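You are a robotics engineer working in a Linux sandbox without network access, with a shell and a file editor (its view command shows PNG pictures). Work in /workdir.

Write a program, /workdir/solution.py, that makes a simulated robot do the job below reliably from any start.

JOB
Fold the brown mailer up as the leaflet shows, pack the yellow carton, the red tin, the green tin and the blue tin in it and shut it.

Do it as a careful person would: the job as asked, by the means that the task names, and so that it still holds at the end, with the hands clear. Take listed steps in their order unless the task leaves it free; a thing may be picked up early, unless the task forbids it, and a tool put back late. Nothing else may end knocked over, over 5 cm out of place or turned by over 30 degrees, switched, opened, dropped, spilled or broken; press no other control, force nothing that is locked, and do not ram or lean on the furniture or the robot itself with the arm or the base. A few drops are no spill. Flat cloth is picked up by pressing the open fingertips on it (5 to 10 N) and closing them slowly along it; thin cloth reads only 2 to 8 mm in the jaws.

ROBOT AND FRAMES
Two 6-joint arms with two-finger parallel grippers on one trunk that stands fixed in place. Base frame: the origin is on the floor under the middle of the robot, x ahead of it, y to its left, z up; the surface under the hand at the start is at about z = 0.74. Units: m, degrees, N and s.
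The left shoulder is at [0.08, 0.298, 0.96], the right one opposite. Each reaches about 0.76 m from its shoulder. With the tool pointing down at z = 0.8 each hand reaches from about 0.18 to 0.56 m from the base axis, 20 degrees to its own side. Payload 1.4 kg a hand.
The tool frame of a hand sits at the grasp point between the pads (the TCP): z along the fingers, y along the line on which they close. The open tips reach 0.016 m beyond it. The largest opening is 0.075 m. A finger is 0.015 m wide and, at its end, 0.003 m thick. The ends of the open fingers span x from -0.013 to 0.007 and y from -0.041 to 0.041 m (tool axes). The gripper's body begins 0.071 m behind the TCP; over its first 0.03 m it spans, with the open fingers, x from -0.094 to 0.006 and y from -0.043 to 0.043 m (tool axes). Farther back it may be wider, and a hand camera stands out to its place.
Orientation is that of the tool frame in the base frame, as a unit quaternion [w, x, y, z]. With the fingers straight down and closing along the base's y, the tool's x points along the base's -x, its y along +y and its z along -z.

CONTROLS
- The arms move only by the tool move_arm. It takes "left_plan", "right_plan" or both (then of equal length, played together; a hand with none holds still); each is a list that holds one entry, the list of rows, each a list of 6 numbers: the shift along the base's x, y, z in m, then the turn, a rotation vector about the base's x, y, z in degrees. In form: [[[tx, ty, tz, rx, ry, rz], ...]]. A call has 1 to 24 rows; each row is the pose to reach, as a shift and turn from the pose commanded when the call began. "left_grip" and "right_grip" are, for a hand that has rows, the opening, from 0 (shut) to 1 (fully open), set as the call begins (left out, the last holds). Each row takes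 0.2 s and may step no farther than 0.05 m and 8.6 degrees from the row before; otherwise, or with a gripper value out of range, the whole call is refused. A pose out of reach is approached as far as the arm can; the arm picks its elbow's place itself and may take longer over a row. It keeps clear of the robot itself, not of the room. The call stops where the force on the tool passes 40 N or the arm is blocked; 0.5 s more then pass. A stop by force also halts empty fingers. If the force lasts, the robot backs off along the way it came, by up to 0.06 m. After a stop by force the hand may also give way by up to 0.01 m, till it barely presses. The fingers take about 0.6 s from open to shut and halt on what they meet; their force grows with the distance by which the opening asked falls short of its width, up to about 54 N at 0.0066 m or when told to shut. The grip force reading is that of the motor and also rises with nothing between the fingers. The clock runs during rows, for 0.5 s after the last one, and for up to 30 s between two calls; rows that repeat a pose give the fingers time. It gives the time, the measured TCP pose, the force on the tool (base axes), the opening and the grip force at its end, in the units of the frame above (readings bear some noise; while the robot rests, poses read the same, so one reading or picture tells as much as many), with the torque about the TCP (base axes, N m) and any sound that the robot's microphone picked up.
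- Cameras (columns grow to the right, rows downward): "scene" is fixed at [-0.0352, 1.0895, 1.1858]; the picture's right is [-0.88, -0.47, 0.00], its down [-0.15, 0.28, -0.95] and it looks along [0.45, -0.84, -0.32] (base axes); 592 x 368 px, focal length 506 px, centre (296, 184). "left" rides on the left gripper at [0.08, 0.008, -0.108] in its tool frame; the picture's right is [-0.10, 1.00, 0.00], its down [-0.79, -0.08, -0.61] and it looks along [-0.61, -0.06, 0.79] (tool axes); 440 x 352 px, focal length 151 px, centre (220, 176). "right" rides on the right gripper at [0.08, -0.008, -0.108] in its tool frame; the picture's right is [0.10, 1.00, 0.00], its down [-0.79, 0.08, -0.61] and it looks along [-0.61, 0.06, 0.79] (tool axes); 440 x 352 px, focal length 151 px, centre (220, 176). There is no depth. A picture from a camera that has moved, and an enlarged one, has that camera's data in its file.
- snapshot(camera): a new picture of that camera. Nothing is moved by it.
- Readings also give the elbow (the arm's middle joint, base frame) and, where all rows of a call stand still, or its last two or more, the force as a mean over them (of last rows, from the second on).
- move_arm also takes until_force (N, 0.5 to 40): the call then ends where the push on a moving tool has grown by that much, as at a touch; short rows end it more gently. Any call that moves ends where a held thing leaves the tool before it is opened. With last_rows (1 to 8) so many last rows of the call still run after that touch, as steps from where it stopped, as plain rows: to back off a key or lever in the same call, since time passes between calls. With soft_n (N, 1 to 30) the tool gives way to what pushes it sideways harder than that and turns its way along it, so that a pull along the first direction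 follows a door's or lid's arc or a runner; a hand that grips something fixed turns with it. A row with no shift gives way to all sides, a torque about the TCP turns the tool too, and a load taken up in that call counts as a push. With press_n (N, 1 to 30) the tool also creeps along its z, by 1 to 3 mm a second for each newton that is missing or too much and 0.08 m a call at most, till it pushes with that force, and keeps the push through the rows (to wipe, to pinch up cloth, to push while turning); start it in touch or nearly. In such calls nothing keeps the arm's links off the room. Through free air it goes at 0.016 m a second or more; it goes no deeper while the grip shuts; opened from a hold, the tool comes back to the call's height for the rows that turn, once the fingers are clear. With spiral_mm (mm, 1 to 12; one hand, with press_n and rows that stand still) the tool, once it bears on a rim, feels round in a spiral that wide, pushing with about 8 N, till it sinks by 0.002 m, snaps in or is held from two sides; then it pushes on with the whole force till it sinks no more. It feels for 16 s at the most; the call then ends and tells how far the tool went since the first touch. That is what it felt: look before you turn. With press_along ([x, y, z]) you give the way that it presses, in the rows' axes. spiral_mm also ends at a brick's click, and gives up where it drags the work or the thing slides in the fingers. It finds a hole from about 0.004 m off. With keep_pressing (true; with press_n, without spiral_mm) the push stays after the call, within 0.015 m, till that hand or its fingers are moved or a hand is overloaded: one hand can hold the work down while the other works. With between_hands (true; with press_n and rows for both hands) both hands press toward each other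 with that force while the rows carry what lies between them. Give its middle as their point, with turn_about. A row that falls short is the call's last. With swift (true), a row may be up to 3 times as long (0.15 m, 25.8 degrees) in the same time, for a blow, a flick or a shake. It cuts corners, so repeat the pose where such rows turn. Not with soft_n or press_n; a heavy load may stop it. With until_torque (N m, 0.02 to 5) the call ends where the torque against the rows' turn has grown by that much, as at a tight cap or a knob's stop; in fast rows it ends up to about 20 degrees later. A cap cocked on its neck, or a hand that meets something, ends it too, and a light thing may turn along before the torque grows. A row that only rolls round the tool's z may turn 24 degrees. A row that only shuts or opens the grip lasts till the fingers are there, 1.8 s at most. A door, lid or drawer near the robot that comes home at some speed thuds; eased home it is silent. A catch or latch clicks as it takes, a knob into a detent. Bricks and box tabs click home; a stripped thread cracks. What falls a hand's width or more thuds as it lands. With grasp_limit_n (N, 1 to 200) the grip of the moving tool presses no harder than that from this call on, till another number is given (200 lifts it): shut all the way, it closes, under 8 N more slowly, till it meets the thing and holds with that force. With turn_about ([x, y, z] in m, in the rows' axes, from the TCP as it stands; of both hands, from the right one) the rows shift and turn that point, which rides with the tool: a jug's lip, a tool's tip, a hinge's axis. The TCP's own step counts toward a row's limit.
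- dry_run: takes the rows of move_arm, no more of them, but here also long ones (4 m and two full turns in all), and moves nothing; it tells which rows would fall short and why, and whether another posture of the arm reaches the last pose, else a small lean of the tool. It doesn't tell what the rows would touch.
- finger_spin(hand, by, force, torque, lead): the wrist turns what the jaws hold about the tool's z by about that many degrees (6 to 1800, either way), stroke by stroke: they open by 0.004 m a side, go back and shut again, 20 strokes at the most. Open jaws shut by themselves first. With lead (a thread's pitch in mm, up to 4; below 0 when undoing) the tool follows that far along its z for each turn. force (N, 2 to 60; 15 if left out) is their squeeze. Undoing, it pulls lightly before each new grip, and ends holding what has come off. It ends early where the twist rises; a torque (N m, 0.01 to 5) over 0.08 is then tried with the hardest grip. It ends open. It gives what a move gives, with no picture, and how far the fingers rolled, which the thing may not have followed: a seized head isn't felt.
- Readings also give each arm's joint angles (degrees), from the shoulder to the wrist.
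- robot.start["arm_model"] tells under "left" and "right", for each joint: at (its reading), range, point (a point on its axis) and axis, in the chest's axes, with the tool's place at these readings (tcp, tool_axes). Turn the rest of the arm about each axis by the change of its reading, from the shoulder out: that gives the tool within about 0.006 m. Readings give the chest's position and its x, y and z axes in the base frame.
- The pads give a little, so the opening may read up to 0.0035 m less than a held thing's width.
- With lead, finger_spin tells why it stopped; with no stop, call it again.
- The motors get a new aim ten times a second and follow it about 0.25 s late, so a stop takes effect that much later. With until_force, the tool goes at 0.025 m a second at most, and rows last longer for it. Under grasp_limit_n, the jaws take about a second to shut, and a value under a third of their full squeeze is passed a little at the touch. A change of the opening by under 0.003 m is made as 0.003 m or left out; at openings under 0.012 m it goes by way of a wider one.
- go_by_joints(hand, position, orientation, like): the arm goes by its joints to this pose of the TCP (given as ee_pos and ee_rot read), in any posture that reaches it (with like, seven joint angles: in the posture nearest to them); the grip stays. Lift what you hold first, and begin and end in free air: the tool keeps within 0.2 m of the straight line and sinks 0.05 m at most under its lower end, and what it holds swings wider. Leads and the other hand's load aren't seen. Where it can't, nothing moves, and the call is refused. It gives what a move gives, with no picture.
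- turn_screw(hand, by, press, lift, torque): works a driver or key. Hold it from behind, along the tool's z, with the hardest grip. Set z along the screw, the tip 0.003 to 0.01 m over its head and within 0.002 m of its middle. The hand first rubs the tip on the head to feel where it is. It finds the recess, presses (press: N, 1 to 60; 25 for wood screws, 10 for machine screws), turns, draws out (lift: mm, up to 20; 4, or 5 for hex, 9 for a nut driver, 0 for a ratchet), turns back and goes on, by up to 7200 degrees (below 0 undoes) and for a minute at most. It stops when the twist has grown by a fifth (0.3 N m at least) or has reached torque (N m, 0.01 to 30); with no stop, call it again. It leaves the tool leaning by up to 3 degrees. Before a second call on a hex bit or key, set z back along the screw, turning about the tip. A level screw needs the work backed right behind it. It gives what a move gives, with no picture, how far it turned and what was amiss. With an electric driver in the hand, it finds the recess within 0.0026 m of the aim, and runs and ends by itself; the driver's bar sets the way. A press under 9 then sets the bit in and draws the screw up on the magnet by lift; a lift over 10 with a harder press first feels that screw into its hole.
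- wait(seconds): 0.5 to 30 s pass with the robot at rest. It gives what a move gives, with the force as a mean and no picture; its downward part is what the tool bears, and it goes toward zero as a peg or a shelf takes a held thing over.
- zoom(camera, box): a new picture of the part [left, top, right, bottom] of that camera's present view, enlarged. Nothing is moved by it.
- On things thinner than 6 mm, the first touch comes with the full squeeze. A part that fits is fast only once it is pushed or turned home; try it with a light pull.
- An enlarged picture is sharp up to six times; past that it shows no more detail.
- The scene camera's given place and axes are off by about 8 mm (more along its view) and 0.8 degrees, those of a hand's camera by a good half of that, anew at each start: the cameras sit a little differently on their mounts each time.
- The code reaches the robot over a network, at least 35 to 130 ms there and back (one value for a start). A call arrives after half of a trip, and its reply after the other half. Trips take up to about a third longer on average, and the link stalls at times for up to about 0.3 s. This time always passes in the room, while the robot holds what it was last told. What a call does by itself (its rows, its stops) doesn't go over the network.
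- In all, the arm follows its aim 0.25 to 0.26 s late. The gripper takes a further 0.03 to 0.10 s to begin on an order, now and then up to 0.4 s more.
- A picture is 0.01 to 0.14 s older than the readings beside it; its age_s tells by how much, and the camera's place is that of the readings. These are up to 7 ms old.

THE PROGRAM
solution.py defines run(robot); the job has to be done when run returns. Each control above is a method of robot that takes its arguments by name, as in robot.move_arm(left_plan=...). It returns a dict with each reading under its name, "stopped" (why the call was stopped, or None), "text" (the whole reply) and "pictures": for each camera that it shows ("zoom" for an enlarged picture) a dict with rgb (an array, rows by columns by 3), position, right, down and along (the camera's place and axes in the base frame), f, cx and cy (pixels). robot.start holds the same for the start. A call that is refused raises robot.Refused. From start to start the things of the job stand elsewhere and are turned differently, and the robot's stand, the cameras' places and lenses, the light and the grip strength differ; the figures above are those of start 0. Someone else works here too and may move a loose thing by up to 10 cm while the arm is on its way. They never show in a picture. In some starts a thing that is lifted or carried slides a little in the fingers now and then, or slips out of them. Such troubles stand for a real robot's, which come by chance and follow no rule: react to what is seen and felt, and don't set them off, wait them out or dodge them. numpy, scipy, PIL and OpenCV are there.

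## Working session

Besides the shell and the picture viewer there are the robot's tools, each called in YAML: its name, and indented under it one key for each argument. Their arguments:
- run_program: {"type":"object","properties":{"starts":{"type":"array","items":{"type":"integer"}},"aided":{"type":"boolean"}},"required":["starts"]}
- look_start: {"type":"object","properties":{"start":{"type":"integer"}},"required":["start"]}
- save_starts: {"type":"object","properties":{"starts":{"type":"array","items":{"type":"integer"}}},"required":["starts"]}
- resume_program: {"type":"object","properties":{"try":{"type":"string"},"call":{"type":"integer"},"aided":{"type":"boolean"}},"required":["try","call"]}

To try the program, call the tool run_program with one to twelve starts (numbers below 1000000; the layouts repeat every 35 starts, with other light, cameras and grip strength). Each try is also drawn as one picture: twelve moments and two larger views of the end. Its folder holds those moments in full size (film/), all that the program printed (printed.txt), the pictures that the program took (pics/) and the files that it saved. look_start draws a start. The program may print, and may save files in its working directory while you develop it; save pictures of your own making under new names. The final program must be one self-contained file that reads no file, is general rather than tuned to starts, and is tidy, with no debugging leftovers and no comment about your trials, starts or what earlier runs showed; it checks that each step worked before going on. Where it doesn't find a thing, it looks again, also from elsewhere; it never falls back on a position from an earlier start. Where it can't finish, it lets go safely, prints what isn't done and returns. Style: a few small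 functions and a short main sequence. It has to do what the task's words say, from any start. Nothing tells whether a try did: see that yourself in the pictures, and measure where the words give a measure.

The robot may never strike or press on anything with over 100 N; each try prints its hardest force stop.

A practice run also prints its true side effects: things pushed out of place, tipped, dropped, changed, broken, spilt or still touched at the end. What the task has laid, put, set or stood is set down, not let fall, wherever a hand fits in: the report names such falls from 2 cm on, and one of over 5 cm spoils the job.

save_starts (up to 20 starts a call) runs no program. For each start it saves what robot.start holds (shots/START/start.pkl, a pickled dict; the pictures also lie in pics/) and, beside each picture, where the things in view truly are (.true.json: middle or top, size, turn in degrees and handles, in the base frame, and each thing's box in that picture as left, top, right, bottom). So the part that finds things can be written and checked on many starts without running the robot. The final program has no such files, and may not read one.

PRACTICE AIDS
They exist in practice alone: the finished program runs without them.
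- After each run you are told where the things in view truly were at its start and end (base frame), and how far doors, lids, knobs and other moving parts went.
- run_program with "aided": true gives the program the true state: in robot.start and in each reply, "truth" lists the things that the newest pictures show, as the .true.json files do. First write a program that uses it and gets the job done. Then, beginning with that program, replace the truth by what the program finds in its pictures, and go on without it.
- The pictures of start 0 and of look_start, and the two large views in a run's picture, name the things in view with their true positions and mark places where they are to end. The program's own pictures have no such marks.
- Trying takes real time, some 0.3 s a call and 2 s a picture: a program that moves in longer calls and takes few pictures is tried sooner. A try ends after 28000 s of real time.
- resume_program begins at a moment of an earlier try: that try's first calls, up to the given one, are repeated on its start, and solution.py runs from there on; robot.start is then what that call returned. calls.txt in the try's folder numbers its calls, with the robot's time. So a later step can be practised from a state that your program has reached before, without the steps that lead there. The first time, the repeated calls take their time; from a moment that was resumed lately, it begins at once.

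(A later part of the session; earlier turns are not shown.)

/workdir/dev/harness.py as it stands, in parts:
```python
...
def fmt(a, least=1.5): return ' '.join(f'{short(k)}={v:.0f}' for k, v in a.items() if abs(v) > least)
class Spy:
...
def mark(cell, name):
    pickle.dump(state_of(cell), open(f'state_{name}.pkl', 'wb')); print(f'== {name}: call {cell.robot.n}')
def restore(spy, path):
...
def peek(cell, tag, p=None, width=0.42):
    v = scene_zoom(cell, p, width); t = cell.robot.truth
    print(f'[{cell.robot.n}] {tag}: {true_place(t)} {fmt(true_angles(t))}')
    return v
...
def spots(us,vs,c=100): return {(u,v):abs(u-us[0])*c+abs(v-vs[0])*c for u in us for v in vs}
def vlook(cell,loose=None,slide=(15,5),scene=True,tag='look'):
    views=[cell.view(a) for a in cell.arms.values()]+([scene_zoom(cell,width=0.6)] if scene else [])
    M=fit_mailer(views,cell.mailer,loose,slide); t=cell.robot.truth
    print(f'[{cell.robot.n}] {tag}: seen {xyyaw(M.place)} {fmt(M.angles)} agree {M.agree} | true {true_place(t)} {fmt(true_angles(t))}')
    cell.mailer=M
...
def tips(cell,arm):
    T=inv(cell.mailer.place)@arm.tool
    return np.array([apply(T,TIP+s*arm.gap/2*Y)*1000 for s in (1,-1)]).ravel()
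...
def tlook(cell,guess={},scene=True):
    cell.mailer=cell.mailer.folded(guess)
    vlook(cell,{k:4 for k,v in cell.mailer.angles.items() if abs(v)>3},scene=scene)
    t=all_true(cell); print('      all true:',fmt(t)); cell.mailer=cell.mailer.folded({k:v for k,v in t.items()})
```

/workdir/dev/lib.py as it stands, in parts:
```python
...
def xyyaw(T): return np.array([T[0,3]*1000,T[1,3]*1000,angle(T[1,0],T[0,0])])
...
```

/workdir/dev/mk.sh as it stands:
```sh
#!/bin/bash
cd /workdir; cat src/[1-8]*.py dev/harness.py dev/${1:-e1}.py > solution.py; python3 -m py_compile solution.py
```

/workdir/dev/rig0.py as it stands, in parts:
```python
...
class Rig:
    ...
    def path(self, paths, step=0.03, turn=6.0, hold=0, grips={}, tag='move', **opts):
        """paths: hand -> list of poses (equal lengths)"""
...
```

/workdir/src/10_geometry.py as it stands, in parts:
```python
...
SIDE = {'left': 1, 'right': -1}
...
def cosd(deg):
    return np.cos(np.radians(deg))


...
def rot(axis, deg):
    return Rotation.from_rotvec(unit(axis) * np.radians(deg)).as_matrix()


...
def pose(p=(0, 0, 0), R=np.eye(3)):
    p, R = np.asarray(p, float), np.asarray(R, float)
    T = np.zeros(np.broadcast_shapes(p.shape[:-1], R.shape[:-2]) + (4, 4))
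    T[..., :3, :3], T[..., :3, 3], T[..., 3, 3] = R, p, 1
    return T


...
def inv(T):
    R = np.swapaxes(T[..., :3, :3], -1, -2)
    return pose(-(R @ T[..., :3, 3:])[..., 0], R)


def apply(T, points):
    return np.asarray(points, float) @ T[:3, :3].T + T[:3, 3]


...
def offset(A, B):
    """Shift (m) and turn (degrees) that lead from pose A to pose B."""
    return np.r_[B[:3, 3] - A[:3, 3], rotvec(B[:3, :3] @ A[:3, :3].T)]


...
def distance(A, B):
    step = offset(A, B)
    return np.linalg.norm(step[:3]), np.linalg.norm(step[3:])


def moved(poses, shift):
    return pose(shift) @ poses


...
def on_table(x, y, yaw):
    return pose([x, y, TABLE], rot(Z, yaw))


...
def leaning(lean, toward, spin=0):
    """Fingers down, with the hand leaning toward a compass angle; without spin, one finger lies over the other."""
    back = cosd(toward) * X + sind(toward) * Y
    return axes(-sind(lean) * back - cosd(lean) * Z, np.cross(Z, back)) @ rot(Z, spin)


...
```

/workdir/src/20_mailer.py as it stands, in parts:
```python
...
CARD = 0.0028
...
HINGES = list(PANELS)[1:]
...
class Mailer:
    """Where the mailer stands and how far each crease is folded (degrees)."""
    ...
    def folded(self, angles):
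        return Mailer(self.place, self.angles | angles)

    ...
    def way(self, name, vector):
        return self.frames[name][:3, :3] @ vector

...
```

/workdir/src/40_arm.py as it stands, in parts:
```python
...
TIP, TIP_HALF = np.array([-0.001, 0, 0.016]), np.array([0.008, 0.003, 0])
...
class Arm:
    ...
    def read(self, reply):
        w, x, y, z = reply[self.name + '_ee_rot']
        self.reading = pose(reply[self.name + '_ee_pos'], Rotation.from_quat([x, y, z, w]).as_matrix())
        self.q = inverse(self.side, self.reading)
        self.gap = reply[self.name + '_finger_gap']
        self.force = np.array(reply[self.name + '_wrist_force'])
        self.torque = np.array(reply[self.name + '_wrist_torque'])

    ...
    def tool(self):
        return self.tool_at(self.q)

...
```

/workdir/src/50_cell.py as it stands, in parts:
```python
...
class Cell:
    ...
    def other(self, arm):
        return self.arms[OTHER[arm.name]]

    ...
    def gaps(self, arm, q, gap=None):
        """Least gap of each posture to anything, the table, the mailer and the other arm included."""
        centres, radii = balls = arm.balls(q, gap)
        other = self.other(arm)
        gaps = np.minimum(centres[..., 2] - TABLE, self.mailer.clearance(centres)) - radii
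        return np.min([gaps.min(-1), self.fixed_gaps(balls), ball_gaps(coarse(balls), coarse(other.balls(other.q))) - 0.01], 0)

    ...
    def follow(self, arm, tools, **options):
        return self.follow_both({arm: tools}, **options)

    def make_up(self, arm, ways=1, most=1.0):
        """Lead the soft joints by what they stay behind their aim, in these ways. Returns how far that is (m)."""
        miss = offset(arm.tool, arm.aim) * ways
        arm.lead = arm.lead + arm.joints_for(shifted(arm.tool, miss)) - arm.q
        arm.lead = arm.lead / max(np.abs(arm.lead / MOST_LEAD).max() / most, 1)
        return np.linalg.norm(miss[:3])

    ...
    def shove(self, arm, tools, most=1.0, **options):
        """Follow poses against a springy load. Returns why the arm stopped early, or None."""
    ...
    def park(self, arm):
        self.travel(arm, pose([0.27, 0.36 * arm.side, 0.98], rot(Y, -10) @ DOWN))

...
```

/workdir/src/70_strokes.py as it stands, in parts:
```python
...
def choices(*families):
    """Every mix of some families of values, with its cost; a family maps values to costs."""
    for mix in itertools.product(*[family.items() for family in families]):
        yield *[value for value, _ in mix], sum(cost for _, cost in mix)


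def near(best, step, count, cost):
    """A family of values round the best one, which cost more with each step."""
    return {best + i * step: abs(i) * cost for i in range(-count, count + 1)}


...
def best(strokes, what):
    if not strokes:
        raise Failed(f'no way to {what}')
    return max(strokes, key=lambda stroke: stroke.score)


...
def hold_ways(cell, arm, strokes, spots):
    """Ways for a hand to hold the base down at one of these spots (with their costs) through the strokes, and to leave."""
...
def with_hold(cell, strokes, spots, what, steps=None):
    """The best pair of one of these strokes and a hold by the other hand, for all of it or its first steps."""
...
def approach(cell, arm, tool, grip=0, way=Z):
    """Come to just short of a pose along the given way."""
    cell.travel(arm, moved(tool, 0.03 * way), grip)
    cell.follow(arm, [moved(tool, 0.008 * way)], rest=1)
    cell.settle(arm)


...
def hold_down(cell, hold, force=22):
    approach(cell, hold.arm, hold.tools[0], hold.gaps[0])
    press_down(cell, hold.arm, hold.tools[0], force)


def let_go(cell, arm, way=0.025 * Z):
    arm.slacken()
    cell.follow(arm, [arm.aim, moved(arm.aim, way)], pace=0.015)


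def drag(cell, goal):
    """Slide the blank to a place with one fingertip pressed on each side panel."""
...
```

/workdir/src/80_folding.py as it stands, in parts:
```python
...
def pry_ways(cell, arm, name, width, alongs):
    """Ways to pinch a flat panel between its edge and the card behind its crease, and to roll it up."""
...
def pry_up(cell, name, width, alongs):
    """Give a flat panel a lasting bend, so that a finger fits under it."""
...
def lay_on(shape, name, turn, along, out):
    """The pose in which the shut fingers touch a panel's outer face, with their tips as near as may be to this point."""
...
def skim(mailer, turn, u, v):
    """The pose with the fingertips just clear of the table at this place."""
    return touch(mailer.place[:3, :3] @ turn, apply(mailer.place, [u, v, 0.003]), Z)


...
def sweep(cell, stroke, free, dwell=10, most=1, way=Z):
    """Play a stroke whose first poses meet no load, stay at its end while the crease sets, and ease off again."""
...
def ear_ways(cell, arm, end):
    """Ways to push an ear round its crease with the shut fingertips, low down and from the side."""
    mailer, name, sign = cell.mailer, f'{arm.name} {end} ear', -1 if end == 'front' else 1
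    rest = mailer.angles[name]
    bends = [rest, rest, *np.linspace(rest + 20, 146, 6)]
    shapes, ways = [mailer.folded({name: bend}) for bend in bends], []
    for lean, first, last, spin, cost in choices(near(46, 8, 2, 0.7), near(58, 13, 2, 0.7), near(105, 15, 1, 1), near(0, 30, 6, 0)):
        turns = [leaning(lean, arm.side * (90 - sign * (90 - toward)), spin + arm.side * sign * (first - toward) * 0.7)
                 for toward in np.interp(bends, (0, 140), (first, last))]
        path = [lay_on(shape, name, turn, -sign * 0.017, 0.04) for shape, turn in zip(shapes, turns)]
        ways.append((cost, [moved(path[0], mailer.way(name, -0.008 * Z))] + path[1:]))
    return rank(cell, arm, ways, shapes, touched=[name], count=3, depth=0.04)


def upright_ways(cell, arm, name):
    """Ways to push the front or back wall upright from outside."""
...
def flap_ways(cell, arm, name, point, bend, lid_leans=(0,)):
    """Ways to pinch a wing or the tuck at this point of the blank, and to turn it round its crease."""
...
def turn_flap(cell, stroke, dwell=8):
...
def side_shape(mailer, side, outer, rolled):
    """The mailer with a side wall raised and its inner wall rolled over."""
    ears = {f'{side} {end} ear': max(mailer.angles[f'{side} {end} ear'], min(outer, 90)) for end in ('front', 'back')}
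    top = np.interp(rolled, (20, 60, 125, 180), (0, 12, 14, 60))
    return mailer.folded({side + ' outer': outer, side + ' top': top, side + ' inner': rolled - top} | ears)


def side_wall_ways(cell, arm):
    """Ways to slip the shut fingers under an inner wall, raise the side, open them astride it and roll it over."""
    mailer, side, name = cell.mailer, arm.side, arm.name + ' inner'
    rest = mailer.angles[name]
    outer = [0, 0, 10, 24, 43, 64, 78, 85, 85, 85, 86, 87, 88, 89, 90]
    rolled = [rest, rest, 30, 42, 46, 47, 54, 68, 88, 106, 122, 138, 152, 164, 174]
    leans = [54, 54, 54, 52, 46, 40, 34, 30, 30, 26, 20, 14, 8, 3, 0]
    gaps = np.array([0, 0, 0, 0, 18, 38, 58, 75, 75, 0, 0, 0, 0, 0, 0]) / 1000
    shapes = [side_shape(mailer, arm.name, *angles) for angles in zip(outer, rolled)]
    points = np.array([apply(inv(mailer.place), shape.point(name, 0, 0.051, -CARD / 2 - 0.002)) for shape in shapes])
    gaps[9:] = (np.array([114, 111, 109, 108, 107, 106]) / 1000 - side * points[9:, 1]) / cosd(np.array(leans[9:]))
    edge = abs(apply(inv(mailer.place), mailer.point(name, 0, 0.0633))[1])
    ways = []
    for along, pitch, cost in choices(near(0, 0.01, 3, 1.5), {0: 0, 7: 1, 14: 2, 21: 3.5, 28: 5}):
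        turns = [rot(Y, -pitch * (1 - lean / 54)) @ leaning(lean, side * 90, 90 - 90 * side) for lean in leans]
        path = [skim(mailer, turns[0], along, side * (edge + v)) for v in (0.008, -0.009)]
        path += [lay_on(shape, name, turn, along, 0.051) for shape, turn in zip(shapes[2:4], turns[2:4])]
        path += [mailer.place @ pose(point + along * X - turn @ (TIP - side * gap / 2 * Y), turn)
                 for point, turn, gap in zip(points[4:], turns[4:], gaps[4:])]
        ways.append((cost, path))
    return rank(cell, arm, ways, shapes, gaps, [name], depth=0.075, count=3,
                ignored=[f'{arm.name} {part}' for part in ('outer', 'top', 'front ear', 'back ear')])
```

View /workdir/start0/pics/000_scene.png

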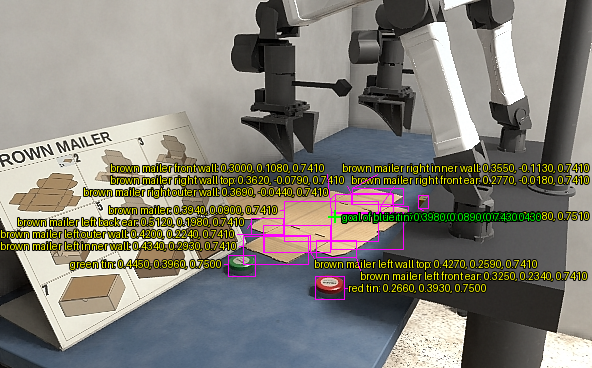

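```bash
cd /workdir && cat > dev/t.py <<'EOF'
exec(open('/workdir/dev/lib.py').read()); exec(open('/workdir/dev/harness.py').read()); exec(open('/workdir/dev/e11.py').read())
class R: start=None; Refused=Exception
cell=restore(Spy(R),'/workdir/runs/051_start14/state_back.pkl')
L,Rr=cell.arms['left'],cell.arms['right']
print(xyyaw(cell.mailer.place),fmt(cell.mailer.angles))
for pt in ((0.218,-0.127),(0.205,-0.127),(0.19,-0.125)):
    print(pt,[(round(s.score,1),s.tools[1][:3,2]) for s in flap_ways(cell,Rr,'right wing',pt,-24)])
cell=restore(Spy(R),'/workdir/runs/051_start14/state_inners.pkl')
L,Rr=cell.arms['left'],cell.arms['right']
print(xyyaw(cell.mailer.place),fmt(cell.mailer.angles))
import time
for side in SIDE:
    arm=cell.arms[side]
    for e in ('front','back'):
        t=time.time(); print(side,e,[round(s.score,1) for s in ear_ways(cell,arm,e)],[round(s.score,1) for s in upright_ways(cell,arm,e)],time.time()-t)
EOF
python3 dev/t.py
```

```text
[392.3 -59.5 -36. ] front=83 back=90 LFE=-25 LBE=-18 RFE=-26 RBE=-18 RW=19
(0.218, -0.127) [(np.float64(11.0), array([ 0.6,  0.4, -0.7])), (np.float64(9.7), array([ 0.7,  0.5, -0.5]))]
(0.205, -0.127) [(np.float64(11.0), array([ 0.6,  0.4, -0.7])), (np.float64(2.2), array([ 0.7,  0.5, -0.5]))]
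(0.19, -0.125) [(np.float64(11.0), array([ 0.6,  0.4, -0.7])), (np.float64(-3.5), array([ 0.7,  0.5, -0.5]))]
[400.2 -59.9  -3. ] front=84 back=85 LFE=-29 LBE=-17 LT=-2 LI=13 RFE=-25 RBE=-18 RW=19 RI=13
left front [np.float64(-1.4), np.float64(-6.4), np.float64(-6.8)] [np.float64(12.0), np.float64(12.0), np.float64(12.0)] 1.4553143978118896
left back [np.float64(0.5), np.float64(-0.2), np.float64(-0.8)] [] 1.3549447059631348
right front [np.float64(-1.7), np.float64(-3.4), np.float64(-4.2)] [np.float64(12.0), np.float64(12.0), np.float64(12.0)] 1.423828363418579
right back [np.float64(3.1), np.float64(3.1), np.float64(-0.6)] [np.float64(2.5), np.float64(2.5), np.float64(1.1)] 1.4873948097229004
```

```bash
cd /workdir && cat > dev/t.py <<'EOF'
exec(open('/workdir/dev/lib.py').read()); exec(open('/workdir/dev/harness.py').read()); exec(open('/workdir/dev/e11.py').read())
class R: start=None; Refused=Exception
cell=restore(Spy(R),'/workdir/runs/051_start14/state_inners.pkl')
L,Rr=cell.arms['left'],cell.arms['right']
print(xyyaw(cell.leaflet))
A=cell.mailer.angles|{'right wing':-8,'right inner':16,'left inner':16}
def top(s): return f'{max([x.score for x in s],default=-99):5.1f}'
cell.items={}
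for x in (0.33,0.35,0.37,0.39):
  for y in (-0.06,-0.02):
    out=[]
    for side in SIDE:
        arm=cell.arms[side]
        cell.mailer=Mailer(on_table(x,y,0),A|{side+' inner':0})
        out.append('| pry '+top(pry_ways(cell,arm,side+' inner',0.0643,{0:0,-0.008:1})))
        cell.mailer=Mailer(on_table(x,y,0),A)
        out.append('ears '+' '.join(top(ear_ways(cell,arm,e)) for e in ('front','back')))
        cell.mailer=cell.mailer.folded({k:86 for k in HINGES if 'ear' in k})
        out.append('up '+' '.join(top(upright_ways(cell,arm,e)) for e in ('front','back')))
        out.append('side '+top(side_wall_ways(cell,arm)))
    print(x,y,*out,flush=True)
EOF
python3 dev/t.py
```

```text
[592.4 252.6   2. ]
0.33 -0.06 | pry  -3.2 ears -99.0   4.9 up  11.3   3.1 side -99.0 | pry  -3.2 ears -99.0   5.1 up  11.3   4.6 side -99.0
0.33 -0.02 | pry  -3.2 ears -99.0   4.9 up  11.3   3.9 side -99.0 | pry  -3.2 ears -99.0   5.1 up  11.3   5.0 side -99.0
0.35 -0.06 | pry   3.8 ears -99.0   4.9 up  12.0   2.5 side   2.8 | pry   3.8 ears -99.0   3.1 up  12.0   1.7 side   2.8
0.35 -0.02 | pry   3.8 ears -99.0   4.9 up  12.0   2.5 side   2.8 | pry   3.8 ears -99.0   4.1 up  12.0   1.7 side   2.8
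0.37 -0.06 | pry   4.2 ears -99.0   4.3 up  12.0   2.5 side   5.5 | pry   4.2 ears  -5.4   3.1 up  12.0   1.7 side   7.0
0.37 -0.02 | pry   4.2 ears -99.0   3.3 up  12.0   2.5 side   5.5 | pry   4.2 ears  -6.5   3.1 up  12.0   1.7 side   7.0
0.39 -0.06 | pry   4.2 ears -99.0   0.6 up  12.0   2.4 side   5.5 | pry   4.2 ears  -1.7   1.9 up  12.0   1.7 side   7.0
0.39 -0.02 | pry   4.2 ears -99.0   0.6 up  12.0   2.5 side   5.5 | pry   4.2 ears  -0.7   3.1 up  12.0   1.7 side   7.0
```

```bash
cd /workdir && cat > dev/t.py <<'EOF'
exec(open('/workdir/dev/lib.py').read()); exec(open('/workdir/dev/harness.py').read()); exec(open('/workdir/dev/e11.py').read())
class R: start=None; Refused=Exception
cell=restore(Spy(R),'/workdir/runs/051_start14/state_inners.pkl')
L,Rr=cell.arms['left'],cell.arms['right']
A=cell.mailer.angles|{'right wing':-8,'right inner':16,'left inner':16}
cell.items={}
cell.mailer=Mailer(on_table(0.39,-0.06,0),A)
rank=why_not
np.set_printoptions(precision=2)
ear_ways(cell,L,'front')
ear_ways(cell,L,'back')
EOF
python3 dev/t.py
```

```text
975 ways 327 in reach; best reach 39.30876417550806
282 cost 1.7 reach 25 [ 0.33 -0.52 -0.79] [-0.42  0.67 -0.62] [(('left front ear', 1), np.float64(-0.1)), (('left front ear', 7), np.float64(1.2)), (('left front ear', 6), np.float64(2.3)), (('left front ear', 2), np.float64(3.1))]
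477 cost 1.0 reach 17 [ 0.38 -0.61 -0.69] [-0.37  0.59 -0.72] [(('left front ear', 1), np.float64(-0.2)), (('left front ear', 7), np.float64(0.6)), (('left front ear', 2), np.float64(3.9)), (('left front ear', 6), np.float64(4.3))]
316 cost 2.4 reach 4 [ 0.2  -0.58 -0.79] [-0.25 -0.81  0.53] [(('left front ear', 1), np.float64(-0.3)), (('left inner', 3), np.float64(-0.1)), (('left front ear', 2), np.float64(0.9)), (('left inner', 4), np.float64(2.6))]
295 cost 0.7 reach 21 [ 0.33 -0.52 -0.79] [-0.42  0.67 -0.62] [(('left front ear', 7), np.float64(-0.3)), (('left front ear', 1), np.float64(-0.1)), (('left front ear', 6), np.float64(1.9)), (('left front ear', 2), np.float64(3.1))]
490 cost 0.0 reach 17 [ 0.38 -0.61 -0.69] [-0.37  0.59 -0.72] [(('left front ear', 7), np.float64(-0.6)), (('left front ear', 1), np.float64(-0.2)), (('left front ear', 2), np.float64(3.9)), (('fixed', 0), np.float64(4.5))]
764 cost 2.0999999999999996 reach 7 [ 0.08 -0.8  -0.59] [ 0.44  0.56 -0.7 ] [(('front', 7), np.float64(-0.8)), (('left front ear', 1), np.float64(-0.4)), (('left front ear', 2), np.float64(1.0)), (('left front ear', 7), np.float64(1.5))]
975 ways 164 in reach; best reach 46.62899211586732
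735 cost 2.4 reach 4 [-0.26 -0.76 -0.59] [-0.72  0.56 -0.4 ] [(('left back ear', 1), np.float64(4.4)), (('left wing', 7), np.float64(9.2)), (('left back ear', 0), np.float64(9.4)), (('left back ear', 2), np.float64(10.6))]
760 cost 2.0999999999999996 reach 33 [-0.08 -0.8  -0.59] [-0.99  0.1   0.  ] [(('left back ear', 1), np.float64(2.7)), (('left wing', 7), np.float64(5.4)), (('back', 7), np.float64(6.4)), (('left back ear', 2), np.float64(7.7))]
773 cost 3.0999999999999996 reach 25 [-0.08 -0.8  -0.59] [-0.99  0.1   0.  ] [(('left back ear', 1), np.float64(2.7)), (('left inner', 7), np.float64(5.5)), (('left inner', 6), np.float64(6.3)), (('left inner', 5), np.float64(7.2))]
774 cost 3.0999999999999996 reach 34 [-0.08 -0.8  -0.59] [-0.83  0.38 -0.4 ] [(('left back ear', 1), np.float64(2.3)), (('left wing', 7), np.float64(3.0)), (('left wing', 6), np.float64(5.7)), (('left back ear', 0), np.float64(6.6))]
330 cost 1.4 reach 8 [-0.2  -0.58 -0.79] [-0.95 -0.09  0.31] [(('left wing', 7), np.float64(2.0)), (('left back ear', 1), np.float64(2.4)), (('left back ear', 0), np.float64(8.5)), (('left back ear', 2), np.float64(8.8))]
564 cost 1.4 reach 25 [-0.08 -0.72 -0.69] [-0.9  -0.25  0.36] [(('left back ear', 1), np.float64(1.9)), (('left inner', 5), np.float64(3.5)), (('left back ear', 2), np.float64(6.5)), (('left inner', 6), np.float64(6.5))]
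```

```bash
cd /workdir && sed -i 's/    return rank(cell, arm, ways, shapes, touched=\[name\], count=3, depth=0.04)\n\n\ndef upright/XX/' src/80_folding.py && python3 - <<'EOF'
p='/workdir/src/80_folding.py'; s=open(p).read()
s=s.replace("""        ways.append((cost, [moved(path[0], mailer.way(name, -0.008 * Z))] + path[1:]))
    return rank(cell, arm, ways, shapes, touched=[name], count=3, depth=0.04)""","""        ways.append((cost, [moved(path[0], mailer.way(name, -0.008 * Z))] + path[1:]))
    return rank(cell, arm, ways, shapes, touched=[name], count=3, depth=0.06)""")
open(p,'w').write(s)
EOF
cat > dev/e12.py <<'EOF'
def go(cell,arm,tools,most=1,look=False):
    for t in tools:
        why=cell.shove(arm,[t],most); print('  ',arm.force,cell.other(arm).force,offset(arm.tool,t)[:3]*1000,why)
        if look: peek(cell,'step')
def show(cell,s,h): print(f'{s.score:.1f} {h.score:.1f}',s.tools[0][:3,2],h.tools[0][:3,2],apply(inv(cell.mailer.place),apply(h.tools[0],TIP))*1000,h.gaps[0])
def experiment(spy):
    cell = restore(spy,'/workdir/runs/051_start14/state_back.pkl')
    arm=cell.arms['right']
    s,h=with_hold(cell,flap_ways(cell,arm,'right wing',(0.205,-0.127),-24),spots((0,-0.02,0.02),(0.06,0.03,0.15)),'wing'); show(cell,s,h)
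    cell.park(arm); hold_down(cell,h); turn_flap(cell,s); let_go(cell,h.arm,0.08*Z); tlook(cell,{'right wing':-8})
    mark(cell,'wing')
    goal=on_table(0.39,-0.06,0)
    for i in range(3):
        if np.max(np.divide(distance(cell.mailer.place,goal),(0.012,3)))<1: break
        drag(cell,goal); vlook(cell,{'back':2,'front':2,'lid':2},slide=(20,8))
    mark(cell,'pose2')
    for side in SIDE:
        pry_up(cell,side+' inner',0.0643,{0:0,-0.008:1})
        tlook(cell,{side+' inner':16})
    mark(cell,'inners')
    for side in SIDE:
        arm=cell.arms[side]
        ss=[best(ear_ways(cell,arm,e),'ear') for e in ('front','back')]
        h=best(hold_ways(cell,cell.other(arm),ss,spots((0,-0.02,0.02),(0,-0.03*arm.side,-0.06*arm.side))),'hold')
        print([s.score for s in ss],h.score,h.tools[0][:3,2],apply(inv(cell.mailer.place),apply(h.tools[0],TIP))*1000)
        cell.park(arm); hold_down(cell,h); print(h.arm.force,tips(cell,h.arm))
        for e in ('front','back'):
            s=best(ear_ways(cell,arm,e),'ear'); print(s.tools[0][:3,2],s.tools[-1][:3,2])
            sweep(cell,s,2,8,0.5,way=-s.tools[0][:3,2])
            cell.follow(arm,s.tools[-2:-6:-1]); let_go(cell,arm,-0.05*arm.tool[:3,2]); peek(cell,'released')
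            tlook(cell,{f'{side} {e} ear':85},scene=False)
        let_go(cell,h.arm,-0.08*h.arm.tool[:3,2])
        mark(cell,side+'ears')
EOF
dev/mk.sh e12
```

```text
(no output)
```

resume_program:
  try: "051_start14"
  call: 303
  aided: true

```text
start 14: the program ran to its end; ended at 911 s after 248 calls; force stops 0; side effects: none; picture: runs/052_start14/film.png
truly, at the start (base frame, m): brown mailer middle [0.372, 0.043, 0.741], turned -92.0 degrees; yellow carton middle [0.529, -0.175, 0.751], turned -54.0 degrees; brown mailer inside top [0.376, 0.043, 0.743], turned -92.0 degrees; red tin middle [0.313, 0.359, 0.75], turned 120.0 degrees; green tin middle [0.526, 0.245, 0.75], turned -123.0 degrees; blue tin middle [0.27, -0.25, 0.75], turned -76.0 degrees; brown mailer right front ear middle [0.272, -0.082, 0.741], turned to -0.0 degrees (shut 90.0, open 0.0); brown mailer right outer wall middle [0.367, -0.093, 0.741], turned to 0.0 degrees (shut 90.0, open 0.0); brown mailer front wall middle [0.276, 0.047, 0.741], turned to 0.0 degrees (shut 90.0, open 0.0); brown mailer right wall top middle [0.365, -0.129, 0.741], turned to 0.0 degrees (shut 90.0, open 0.0); brown mailer right inner wall middle [0.364, -0.164, 0.741], turned to 0.0 degrees (shut 90.0, open 0.0); brown mailer left front ear middle [0.282, 0.175, 0.741], turned to -0.0 degrees (shut 90.0, open 0.0); brown mailer left outer wall middle [0.378, 0.179, 0.741], turned to 0.0 degrees (shut 90.0, open 0.0); brown mailer left wall top middle [0.379, 0.215, 0.741], turned to 0.0 degrees (shut 90.0, open 0.0); brown mailer right back ear middle [0.462, -0.089, 0.741], turned to 0.0 degrees (shut 90.0, open 0.0); brown mailer left inner wall middle [0.381, 0.25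, 0.741], turned to 0.0 degrees (shut 90.0, open 0.0)
truly, at the end (base frame, m): brown mailer middle [0.397, -0.056, 0.741], turned -92.0 degrees; yellow carton middle [0.427, -0.598, 0.751], turned 0.0 degrees; brown mailer inside top [0.401, -0.056, 0.743], turned -92.0 degrees; red tin middle [0.313, 0.359, 0.75], turned 120.0 degrees; green tin middle [0.422, 0.448, 0.75], turned 90.0 degrees; blue tin middle [0.305, -0.603, 0.75], turned 32.0 degrees; brown mailer left back ear middle [0.442, 0.047, 0.778], turned to 81.6 degrees (shut 90.0, open 0.0); brown mailer left front ear middle [0.357, 0.049, 0.778], turned to 83.4 degrees (shut 90.0, open 0.0); brown mailer right back ear middle [0.435, -0.159, 0.778], turned to 86.0 degrees (shut 90.0, open 0.0); brown mailer right inner wall middle [0.39, -0.262, 0.75], turned to 15.8 degrees (shut 90.0, open 0.0); brown mailer right lid wing middle [0.482, -0.175, 0.868], turned to -2.1 degrees (shut 90.0, open 0.0); brown mailer right wall top middle [0.391, -0.228, 0.742], turned to -1.2 degrees (shut 90.0, open 0.0); brown mailer right outer wall middle [0.392, -0.192, 0.742], turned to 0.1 degrees (shut 90.0, open 0.0); brown mailer left lid wing middle [0.489, 0.058, 0.868], turned to 0.0 degrees (shut 90.0, open 0.0); brown mailer left outer wall middle [0.401, 0.08, 0.742], turned to 0.0 degrees (shut 90.0, open 0.0); brown mailer back wall middle [0.467, -0.058, 0.774], turned to 79.0 degrees (shut 90.0, open 0.0)
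truly, parts that move: brown mailer right front ear turns from 90 (shut) to 0 (open) degrees: -0 at the start, -47.3 to 145.6 on the way, 83.5 at the end; brown mailer right outer wall turns from 90 (shut) to 0 (open) degrees: 0 at the start, -0.2 to 0.2 on the way, 0.1 at the end; brown mailer front wall turns from 90 (shut) to 0 (open) degrees: 0 at the start, 0 to 151.7 on the way, 77.2 at the end; brown mailer right wall top turns from 90 (shut) to 0 (open) degrees: 0 at the start, -1.3 to 8.4 on the way, -1.2 at the end; brown mailer right inner wall turns from 90 (shut) to 0 (open) degrees: 0 at the start, -0.1 to 48.7 on the way, 15.8 at the end; brown mailer left front ear turns from 90 (shut) to 0 (open) degrees: -0 at the start, -47.3 to 140.8 on the way, 83.4 at the end; brown mailer left outer wall turns from 90 (shut) to 0 (open) degrees: 0 at the start, -0.2 to 0.5 on the way, 0 at the end; brown mailer left wall top turns from 90 (shut) to 0 (open) degrees: 0 at the start, -1.9 to 8.5 on the way, -0 at the end
tep: [397. -56.  -2. 741.   0.] RFE=48 LFE=83 front=91 RI=16 LBE=82 back=79 RBE=-18
   [-5.1 -2.6  3.1] [-0.2  0.4 -0.4 -0.3 -0.8 -0.8] [ 0.1 -0.7 20. ] None
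[512] step: [397. -56.  -2. 741.   0.] RFE=83 LFE=83 front=91 LBE=82 back=79 RI=16 RBE=-18
   [-3.6 -1.1  2.2] [ 0.2  0.1  0.2 -0.5 -0.9 -0.4] [ 0.3 -0.2 20.2] None
[514] step: [397. -56.  -2. 741.   0.] RFE=116 LFE=83 front=91 LBE=82 back=79 RBE=-18 RI=16
   [ 1.4  0.  -0.2] [ 0.1  0.2 -0.1  0.3 -0.9 -0.3] [ 1.3  0.1 20.4] None
[516] step: [397. -56.  -2. 741.   0.] RFE=146 LFE=83 front=79 LBE=82 back=79 RBE=-18 RI=16
[519] end: [397. -56.  -2. 741.   0.] RFE=142 LFE=83 front=77 LBE=82 back=79 RBE=-18 RI=16
[522] released: [397. -56.  -2. 741.   0.] LFE=83 front=77 LBE=82 back=79 RFE=84 RI=16
[524] look: seen [390.5 -57.2  -1.7] front=76 back=79 LFE=84 LBE=82 LI=16 RFE=85 RBE=-16 RW=-2 RI=15 agree 180 | true [397. -56.  -2. 741.   0.] LFE=83 front=77 LBE=82 back=79 RFE=84 RI=16
      all true: RFE=84 LFE=83 front=77 LBE=82 back=79 RBE=-18 RI=16
[-0.2  0.6 -0.8] [ 0.3  0.5 -0.8]
   [ 0.5  2.4 -1.2] [-0.  -0.4  0.5 -0.4 -0.1  0.1] [ 0.5 -0.1 20.6] None
[532] step: [397. -56.  -2. 741.   0.] LFE=83 LBE=82 front=77 back=81 RI=16 RW=-2
   [-2.7 -0.1 -0.8] [-0.  -0.1  0.1  0.8 -0.5  0.4] [-0.1  0.9 20. ] None
[534] step: [397. -56.  -2. 741.   0.] RBE=22 LFE=83 LBE=82 front=77 back=81 RI=16 RW=-2
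   [ 5.7 -1.9 -4.7] [-0.1 -0.2  0.3  0.5 -0.9  0.2] [ 0.9  0.1 20. ] None
[536] step: [396. -56.  -2. 741.   0.] RBE=55 LFE=83 LBE=82 front=77 RI=16 back=81 RFE=84
   [-1.5 -0.9 -0.8] [ 0.3 -0.4  0.4 -0.4 -0.2  0.8] [ 0.8  0.4 20.4] None
[538] step: [396. -56.  -2. 741.   0.] RBE=84 RFE=84 LFE=83 LBE=82 front=77 back=81 RI=16
   [ 4.  -1.7 -2.5] [ 0.2 -0.2  0.4 -0.8 -0.2  0.4] [ 0.6 -0.6 19.9] None
[540] step: [396. -56.  -2. 741.   0.] RBE=115 RFE=84 LFE=83 LBE=82 front=77 back=81 RW=-2
   [ 2.8 -1.8 -2.2] [ 0.1 -0.2  0.1 -0.7  0.3  0.8] [ 0.   0.3 20.4] None
[542] step: [396. -56.  -2. 741.   0.] RBE=143 LFE=83 front=77 LBE=82 RFE=84 back=80 RW=-2
[545] end: [397. -56.  -2. 741.   0.] RBE=145 LFE=83 front=77 LBE=82 back=79 RFE=84 RW=-2
[548] released: [397. -56.  -2. 741.   0.] LFE=83 front=77 LBE=82 RBE=86 back=79 RI=16 RW=-2
[550] look: seen [391.2 -56.3  -1.9] front=75 back=79 LFE=82 LBE=82 LI=15 RFE=84 RBE=86 RW=-2 RI=14 agree 190 | true [397. -56.  -2. 741.   0.] LFE=83 front=77 LBE=82 RBE=86 back=79 RI=16 RW=-2
      all true: RBE=86 LFE=83 front=77 LBE=82 back=79 RFE=84 RW=-2 RI=16
== rightears: call 551
```

```bash
cd /workdir && head -70 runs/052*/printed.txt | cut -c1-220
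```

```text
11.0 5.4 [ 0.6  0.4 -0.7] [ 0.5 -0.3 -0.8] [ 0.  60.   7.5] 0.045
  gap 0.0023
[321] turned: [398. -59. -36. 741.   0.] RW=-23 front=84 LFE=-25 back=90 LBE=-18 RBE=-18
[328] look: seen [394.9 -62.1 -36. ] front=83 back=88 LFE=-24 LBE=-18 RFE=-26 RBE=-18 RW=-3 agree 780 | true [398. -60. -36. 741.   0.] RW=-2 front=84 LFE=-25 back=89 LBE=-18 RBE=-18
      all true: RW=-2 front=84 LFE=-25 back=89 LBE=-18 RBE=-18
== wing: call 328
[353] look: seen [396.5 -62.7  -5.8] front=84 back=84 LFE=-25 LBE=-18 RFE=-26 RBE=-18 RW=-2 agree 532 | true [400. -61.  -6. 741.   0.] LFE=-25 RBE=-18 RFE=-25 LBE=-18
[379] look: seen [392.7 -60.4  -1.7] front=84 back=83 LFE=-25 LBE=-18 RFE=-26 RBE=-18 RW=-2 agree 542 | true [396. -58.  -2. 741.   0.] LFE=-25 RBE=-18 RFE=-25 LBE=-18
== pose2: call 379
pry left inner left 5.153090851119899 51.500000000000014 [ 0.3 -0.  -1. ]
[-0.3  2.4 24.9] 0.0743 [-15.  245.7  -1.5 -14.9 171.4   0. ]
[-0.1  1.1 25. ] 0.0697 [-15.4 243.1  -1.6 -15.2 173.4  -0.1]
[ 0.5  1.4 22.7] 0.0682 [-14.8 240.5  13.9 -14.6 173.5   0.9] 7.7
[-0.9  0.5 18.3] 0.065 [-12.7 234.1  29.  -12.6 174.8   2.6] 20.4
[-0.5  0.2 16.5] 0.0641 [-12.5 225.3  41.7 -12.1 174.2   3. ] 34.8
[-2.4  2.2 12.4] 0.0583 [-12.4 214.6  49.6 -12.5 177.4   4.7] 50.8
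[406] look: seen [392.3 -56.9  -1.7] front=87 back=84 LFE=-27 LBE=-19 LI=13 RFE=-27 RBE=-18 RW=-2 agree 597 | true [396. -57.  -2. 742.   0.] LI=16 LFE=-25 LBE=-18 front=84 back=83
      all true: LI=16 LFE=-25 LBE=-18 front=84 back=83
pry right inner right 5.314975081534765 51.500000000000014 [ 0.3  0.  -1. ]
[ 0.  -0.1 23.2] 0.0747 [ -12.9 -169.6    2.1  -12.9 -244.3    0.5]
[-1.2 -1.1 24.1] 0.07 [ -13.  -171.5    1.7  -13.  -241.5    0.5]
[-0.1 -1.4 24.3] 0.0695 [ -12.4 -170.8    2.7  -12.2 -238.9   16.5] 7.5
[ 2.5  0.9 19.8] 0.0653 [ -10.6 -173.7    3.8  -10.5 -233.1   31. ] 20.2
[-0.3 -1.4 12. ] 0.0589 [ -10.8 -177.2    6.5  -10.5 -223.5   43. ] 36.9
[ 1.9 -0.8 10.6] 0.0581 [ -11.1 -175.7    6.9  -10.6 -212.8   51.7] 48.7
[432] look: seen [392.3 -56.9  -2.1] front=87 back=83 LFE=-29 LBE=-17 LI=14 RFE=-25 RBE=-18 RW=-2 RI=14 agree 599 | true [396. -56.  -2. 742.   0.] RI=16 RFE=-25 RBE=-18 RW=-2 front=84 back=83
      all true: RI=16 RFE=-25 RBE=-18 RW=-2 front=84 back=83
== inners: call 432
[np.float64(10.3314545246383), np.float64(9.6)] 6.0 [ 0.4 -0.  -0.9] [  0.  -30.    6.1]
[-1.1 -1.8 23.7] [ -4.5   6.1   2.4  -4.1 -68.8   2.9]
[ 0.2 -0.7 -0.7] [-0.2 -0.7 -0.7]
   [ 2.  -1.9 -2.9] [-0.1  0.2  0.1 -0.4  0.1 -0.2] [-2.  -1.5 24. ] None
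[447] step: [396. -56.  -2. 741.   0.] LFE=-11 front=89 back=83 LI=17 RFE=-25 RBE=-18
   [-3.3  0.1  0.9] [ 0.   0.4 -0.2 -0.7  0.  -0.3] [-2.7 -1.1 23.4] None
[449] step: [396. -56.  -2. 741.   0.] LFE=11 front=95 back=83 LI=17 RFE=-25 RBE=-18 LBE=-18
   [-5.8  1.   2.7] [ 0.1  0.1 -0.4 -2.2  0.2 -0.5] [-1.9 -1.5 24.5] None
[451] step: [396. -56.  -2. 741.   0.] LFE=28 front=94 LI=17 back=83 RFE=-25 RBE=-18 LBE=-18
   [1.9 0.8 0.5] [ 0.1  0.4 -0.2 -0.4 -0.9 -0.4] [-1.4 -1.3 23.8] None
[453] step: [396. -56.  -2. 741.   0.] LFE=84 front=92 back=83 LI=17 LBE=-18 RFE=-25 RBE=-18
   [-3.6  2.6  1.7] [ 0.1  0.4 -0.4  0.3 -1.1 -0.5] [-2.  -1.  23.4] None
[455] step: [396. -56.  -2. 741.   0.] LFE=112 front=86 back=83 LBE=-18 LI=17 RFE=-25 RBE=-18
   [-0.5  1.6  1. ] [ 0.1  0.4 -0.2  0.6 -1.1 -0.2] [-1.7 -0.9 24.1] None
[457] step: [396. -56.  -2. 741.   0.] LFE=140 front=83 back=83 LBE=-18 RFE=-25 RBE=-18 LI=17
[460] end: [396. -56.  -2. 741.   0.] LFE=141 front=83 back=83 LBE=-18 RFE=-25 LI=17 RBE=-18
[463] released: [396. -56.  -2. 741.   0.] front=83 back=83 LI=17 LFE=84 RFE=-25 RBE=-18
[465] look: seen [388.4 -56.2  -2.1] front=80 back=79 LFE=89 LBE=-21 LI=14 RFE=-25 RBE=-18 RW=-2 RI=12 agree 351 | true [396. -56.  -2. 741.   0.] front=83 back=83 LI=17 LFE=84 RFE=-25 RBE=-18
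      all true: LFE=84 front=83 back=83 LBE=-18 RFE=-25 LI=17 RBE=-18
[-0.1 -0.7 -0.7] [ 0.3 -0.6 -0.7]
   [ 8.3 -1.1 -2.4] [-0.  -0.1 -0.1  0.5  0.4  0.1] [-1.7 -2.  24.6] None
[472] step: [396. -56.  -2. 741.   0.] LBE=5 front=83 back=83 LI=17 RFE=-25 LFE=84
   [ 7.5 -1.7 -4.9] [-0.  -0.3  0.5  0.4  0.   0.6] [-1.2 -2.6 24.4] None
[474] step: [396. -56.  -2. 741.   0.] LBE=29 front=83 LI=17 back=83 LFE=84 RFE=-25
   [ 5.1  1.2 -4.1] [ 0.1  0.1 -0.3  0.5 -0.2  0.1] [-0.8 -0.6 22.8] None
[476] step: [396. -56.  -2. 741.   0.] LBE=59 front=83 LI=17 LFE=84 back=84 RFE=-25
   [ 5.2  0.4 -3.5] [ 0.2  0.1  0.2 -0.7  0.1  0.5] [-1.8 -1.8 23.3] None
[478] step: [396. -56.  -2. 741.   0.] LBE=86 LFE=84 front=83 back=84 LI=17 RFE=-25
   [ 3.5  0.4 -3.9] [ 0.1 -0.  -0.1 -0.6  0.3  0.1] [-1.7 -0.6 23.2] None
[480] step: [396. -56.  -2. 741.   0.] LBE=113 LFE=84 front=83 back=84 LI=17 RFE=-25
   [0.1 1.  4.1] [ 0.1  0.1 -0.1 -0.7  0.6  0.4] [-1.9 -1.5 23.6] None
[482] step: [396. -56.  -2. 741.   0.] LBE=139 front=83 LFE=84 back=79 RFE=-25 RBE=-18
[485] end: [396. -56.  -2. 741.   0.] LBE=138 front=83 LFE=84 back=79 RFE=-25 RBE=-18
[488] released: [396. -56.  -2. 741.   0.] front=83 LI=17 back=79 LBE=82 RFE=-25 LFE=84
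[490] look: seen [389.6 -55.3  -2.1] front=82 back=79 LFE=86 LBE=84 LI=16 RFE=-25 RBE=-18 RW=-2 RI=13 agree 260 | true [396. -56.  -2. 741.   0.] front=83 LI=17 back=79 LBE=82 RFE=-25 LFE=84
      all true: LBE=82 front=83 LFE=84 back=79 RFE=-25 RBE=-18 LI=17
== leftears: call 491
[np.float64(9.785480441986033), np.float64(9.6)] 5.274344450685328 [-0.1 -0.4 -0.9] [ 0.  30.   6.1]
[ 1.5 -1.3 20.5] [ 32.9  23.1   1.9 -39.   42.5   2.6]
[ 0.1  0.6 -0.8] [-0.1  0.6 -0.8]
   [-4.3  1.   2.8] [ 0.   0.1 -0.4  0.5  0.  -0.2] [ 1.  -0.3 20.4] None
[506] step: [397. -56.  -2. 741.   0.] RFE=-6 LFE=83 front=84 LBE=82 back=79 RI=16
```

View /workdir/runs/052_start14/film.png

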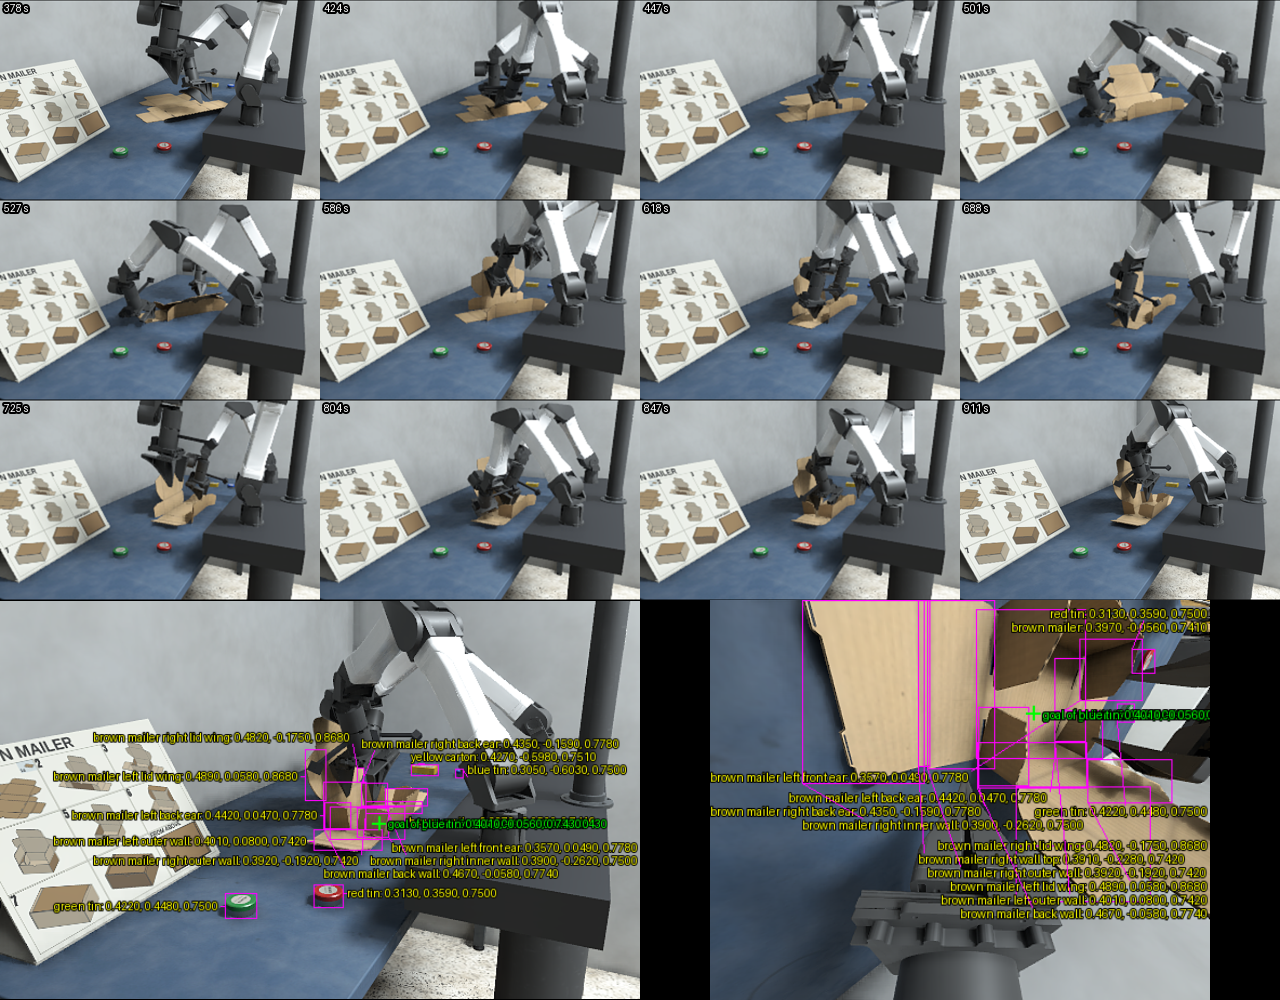

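```bash
cd /workdir && python3 - <<'EOF'
p='/workdir/src/80_folding.py'; s=open(p).read()
a=s.index("def side_wall_ways"); 
s=s[:a]+'''def side_wall_ways(cell, arm):
    """Ways to slip the shut fingers under an inner wall, raise the side, open them astride it and roll it over."""
    mailer, side, name = cell.mailer, arm.side, arm.name + ' inner'
    rest = mailer.angles[name]
    outer = [0, 0, 10, 24, 43, 64, 78, 85, 86, 87, 88, 89, 90, 90, 90]
    rolled = [rest, rest, 30, 42, 46, 47, 54, 68, 88, 106, 122, 138, 152, 164, 174]
    leans = [54, 54, 54, 52, 46, 40, 34, 30, 30, 28, 24, 18, 11, 5, 0]
    gaps = np.array([0, 0, 0, 0, 18, 38, 58, 75, 75, 0, 0, 0, 0, 0, 0]) / 1000
    shapes = [side_shape(mailer, arm.name, *angles) for angles in zip(outer, rolled)]
    points = np.array([apply(inv(mailer.place), shape.point(name, 0, 0.044, -CARD / 2 - 0.002)) for shape in shapes])
    gaps[9:] = (np.array([114, 110, 107, 106, 105, 105]) / 1000 - side * points[9:, 1]) / cosd(np.array(leans[9:]))
    edge = abs(apply(inv(mailer.place), mailer.point(name, 0, 0.0633))[1])
    ways = []
    for along, pitch, cost in choices(near(0, 0.01, 3, 1.5), {0: 0, 7: 1, 14: 2, 21: 3.5, 28: 5}):
        turns = [rot(Y, -pitch * (1 - lean / 54)) @ leaning(lean, side * 90, 90 - 90 * side) for lean in leans]
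        path = [skim(mailer, turns[0], along, side * (edge + v)) for v in (0.008, -0.009)]
        path += [lay_on(shape, name, turn, along, 0.047) for shape, turn in zip(shapes[2:4], turns[2:4])]
        path += [mailer.place @ pose(point + along * X - turn @ (TIP - side * gap / 2 * Y), turn)
                 for point, turn, gap in zip(points[4:], turns[4:], gaps[4:])]
        ways.append((cost, path))
    return rank(cell, arm, ways, shapes, gaps, [name], depth=0.075, count=3,
                ignored=[f'{arm.name} {part}' for part in ('outer', 'top', 'front ear', 'back ear')])
'''
open(p,'w').write(s)
EOF
cat > dev/e13.py <<'EOF'
def show(cell,s,h): print(f'{s.score:.1f} {h.score:.1f}',s.tools[0][:3,2],s.tools[-1][:3,2],h.tools[0][:3,2],apply(inv(cell.mailer.place),apply(h.tools[0],TIP))*1000,h.gaps[0])
def experiment(spy):
    cell = restore(spy,'/workdir/runs/052_start14/state_rightears.pkl')
    arm=cell.arms['left']
    ups=[best(upright_ways(cell,arm,e),'upright') for e in ('back','front')]
    real=cell.mailer; cell.mailer=real.folded({'front':88,'back':88})
    s=best(side_wall_ways(cell,arm),'side')
    h=best(hold_ways(cell,cell.other(arm),ups+[s],spots((0,-0.02,0.02),(-0.03*arm.side,-0.06*arm.side))),'hold'); show(cell,s,h)
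    cell.mailer=real
    cell.park(arm); hold_down(cell,h); print(h.arm.force,tips(cell,h.arm))
    for e,u in zip(('back','front'),ups):
        approach(cell,arm,u.tools[0]); cell.follow(arm,u.tools[1:],pace=0.003,rest=2); peek(cell,'pushed')
        cell.follow(arm,u.tools[:1],pace=0.004); let_go(cell,arm,-0.03*arm.tool[:3,2]); cell.mailer=cell.mailer.folded({e:88}); peek(cell,'left')
    mark(cell,'upright')
    p=apply(cell.mailer.place,[0,0.1,0.06])
    def st(tag): print('  ',tips(cell,arm),arm.force,f'{arm.gap*1000:.1f}'); peek(cell,tag,p,0.25)
    approach(cell,arm,s.tools[0]); cell.follow(arm,s.tools[:2],pace=0.006)
    for i,(t,g) in enumerate(zip(s.tools[2:],s.gaps[2:])):
        why=cell.follow(arm,[t],grip=g,pace=0.008,grasp_limit_n=15); cell.make_up(arm,[1,1,i<6,1,1,1],0.5)
        if i>3: st('wrap')
        if i==6: mark(cell,'astride')
    mark(cell,'wrapped')
    cell.follow(arm,[t],grip=0,rest=5,grasp_limit_n=15); st('squeezed')
    cell.follow(arm,[moved(t,-0.004*Z)],rest=2); st('down')
    cell.follow(arm,[moved(t,-0.004*Z)],rest=4,grip=0,grasp_limit_n=30); st('hard')
    mark(cell,'hard')
    cell.follow(arm,[t],grip=0.02,rest=3,grasp_limit_n=200); st('eased')
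EOF
dev/mk.sh e13
```

```text
(no output)
```

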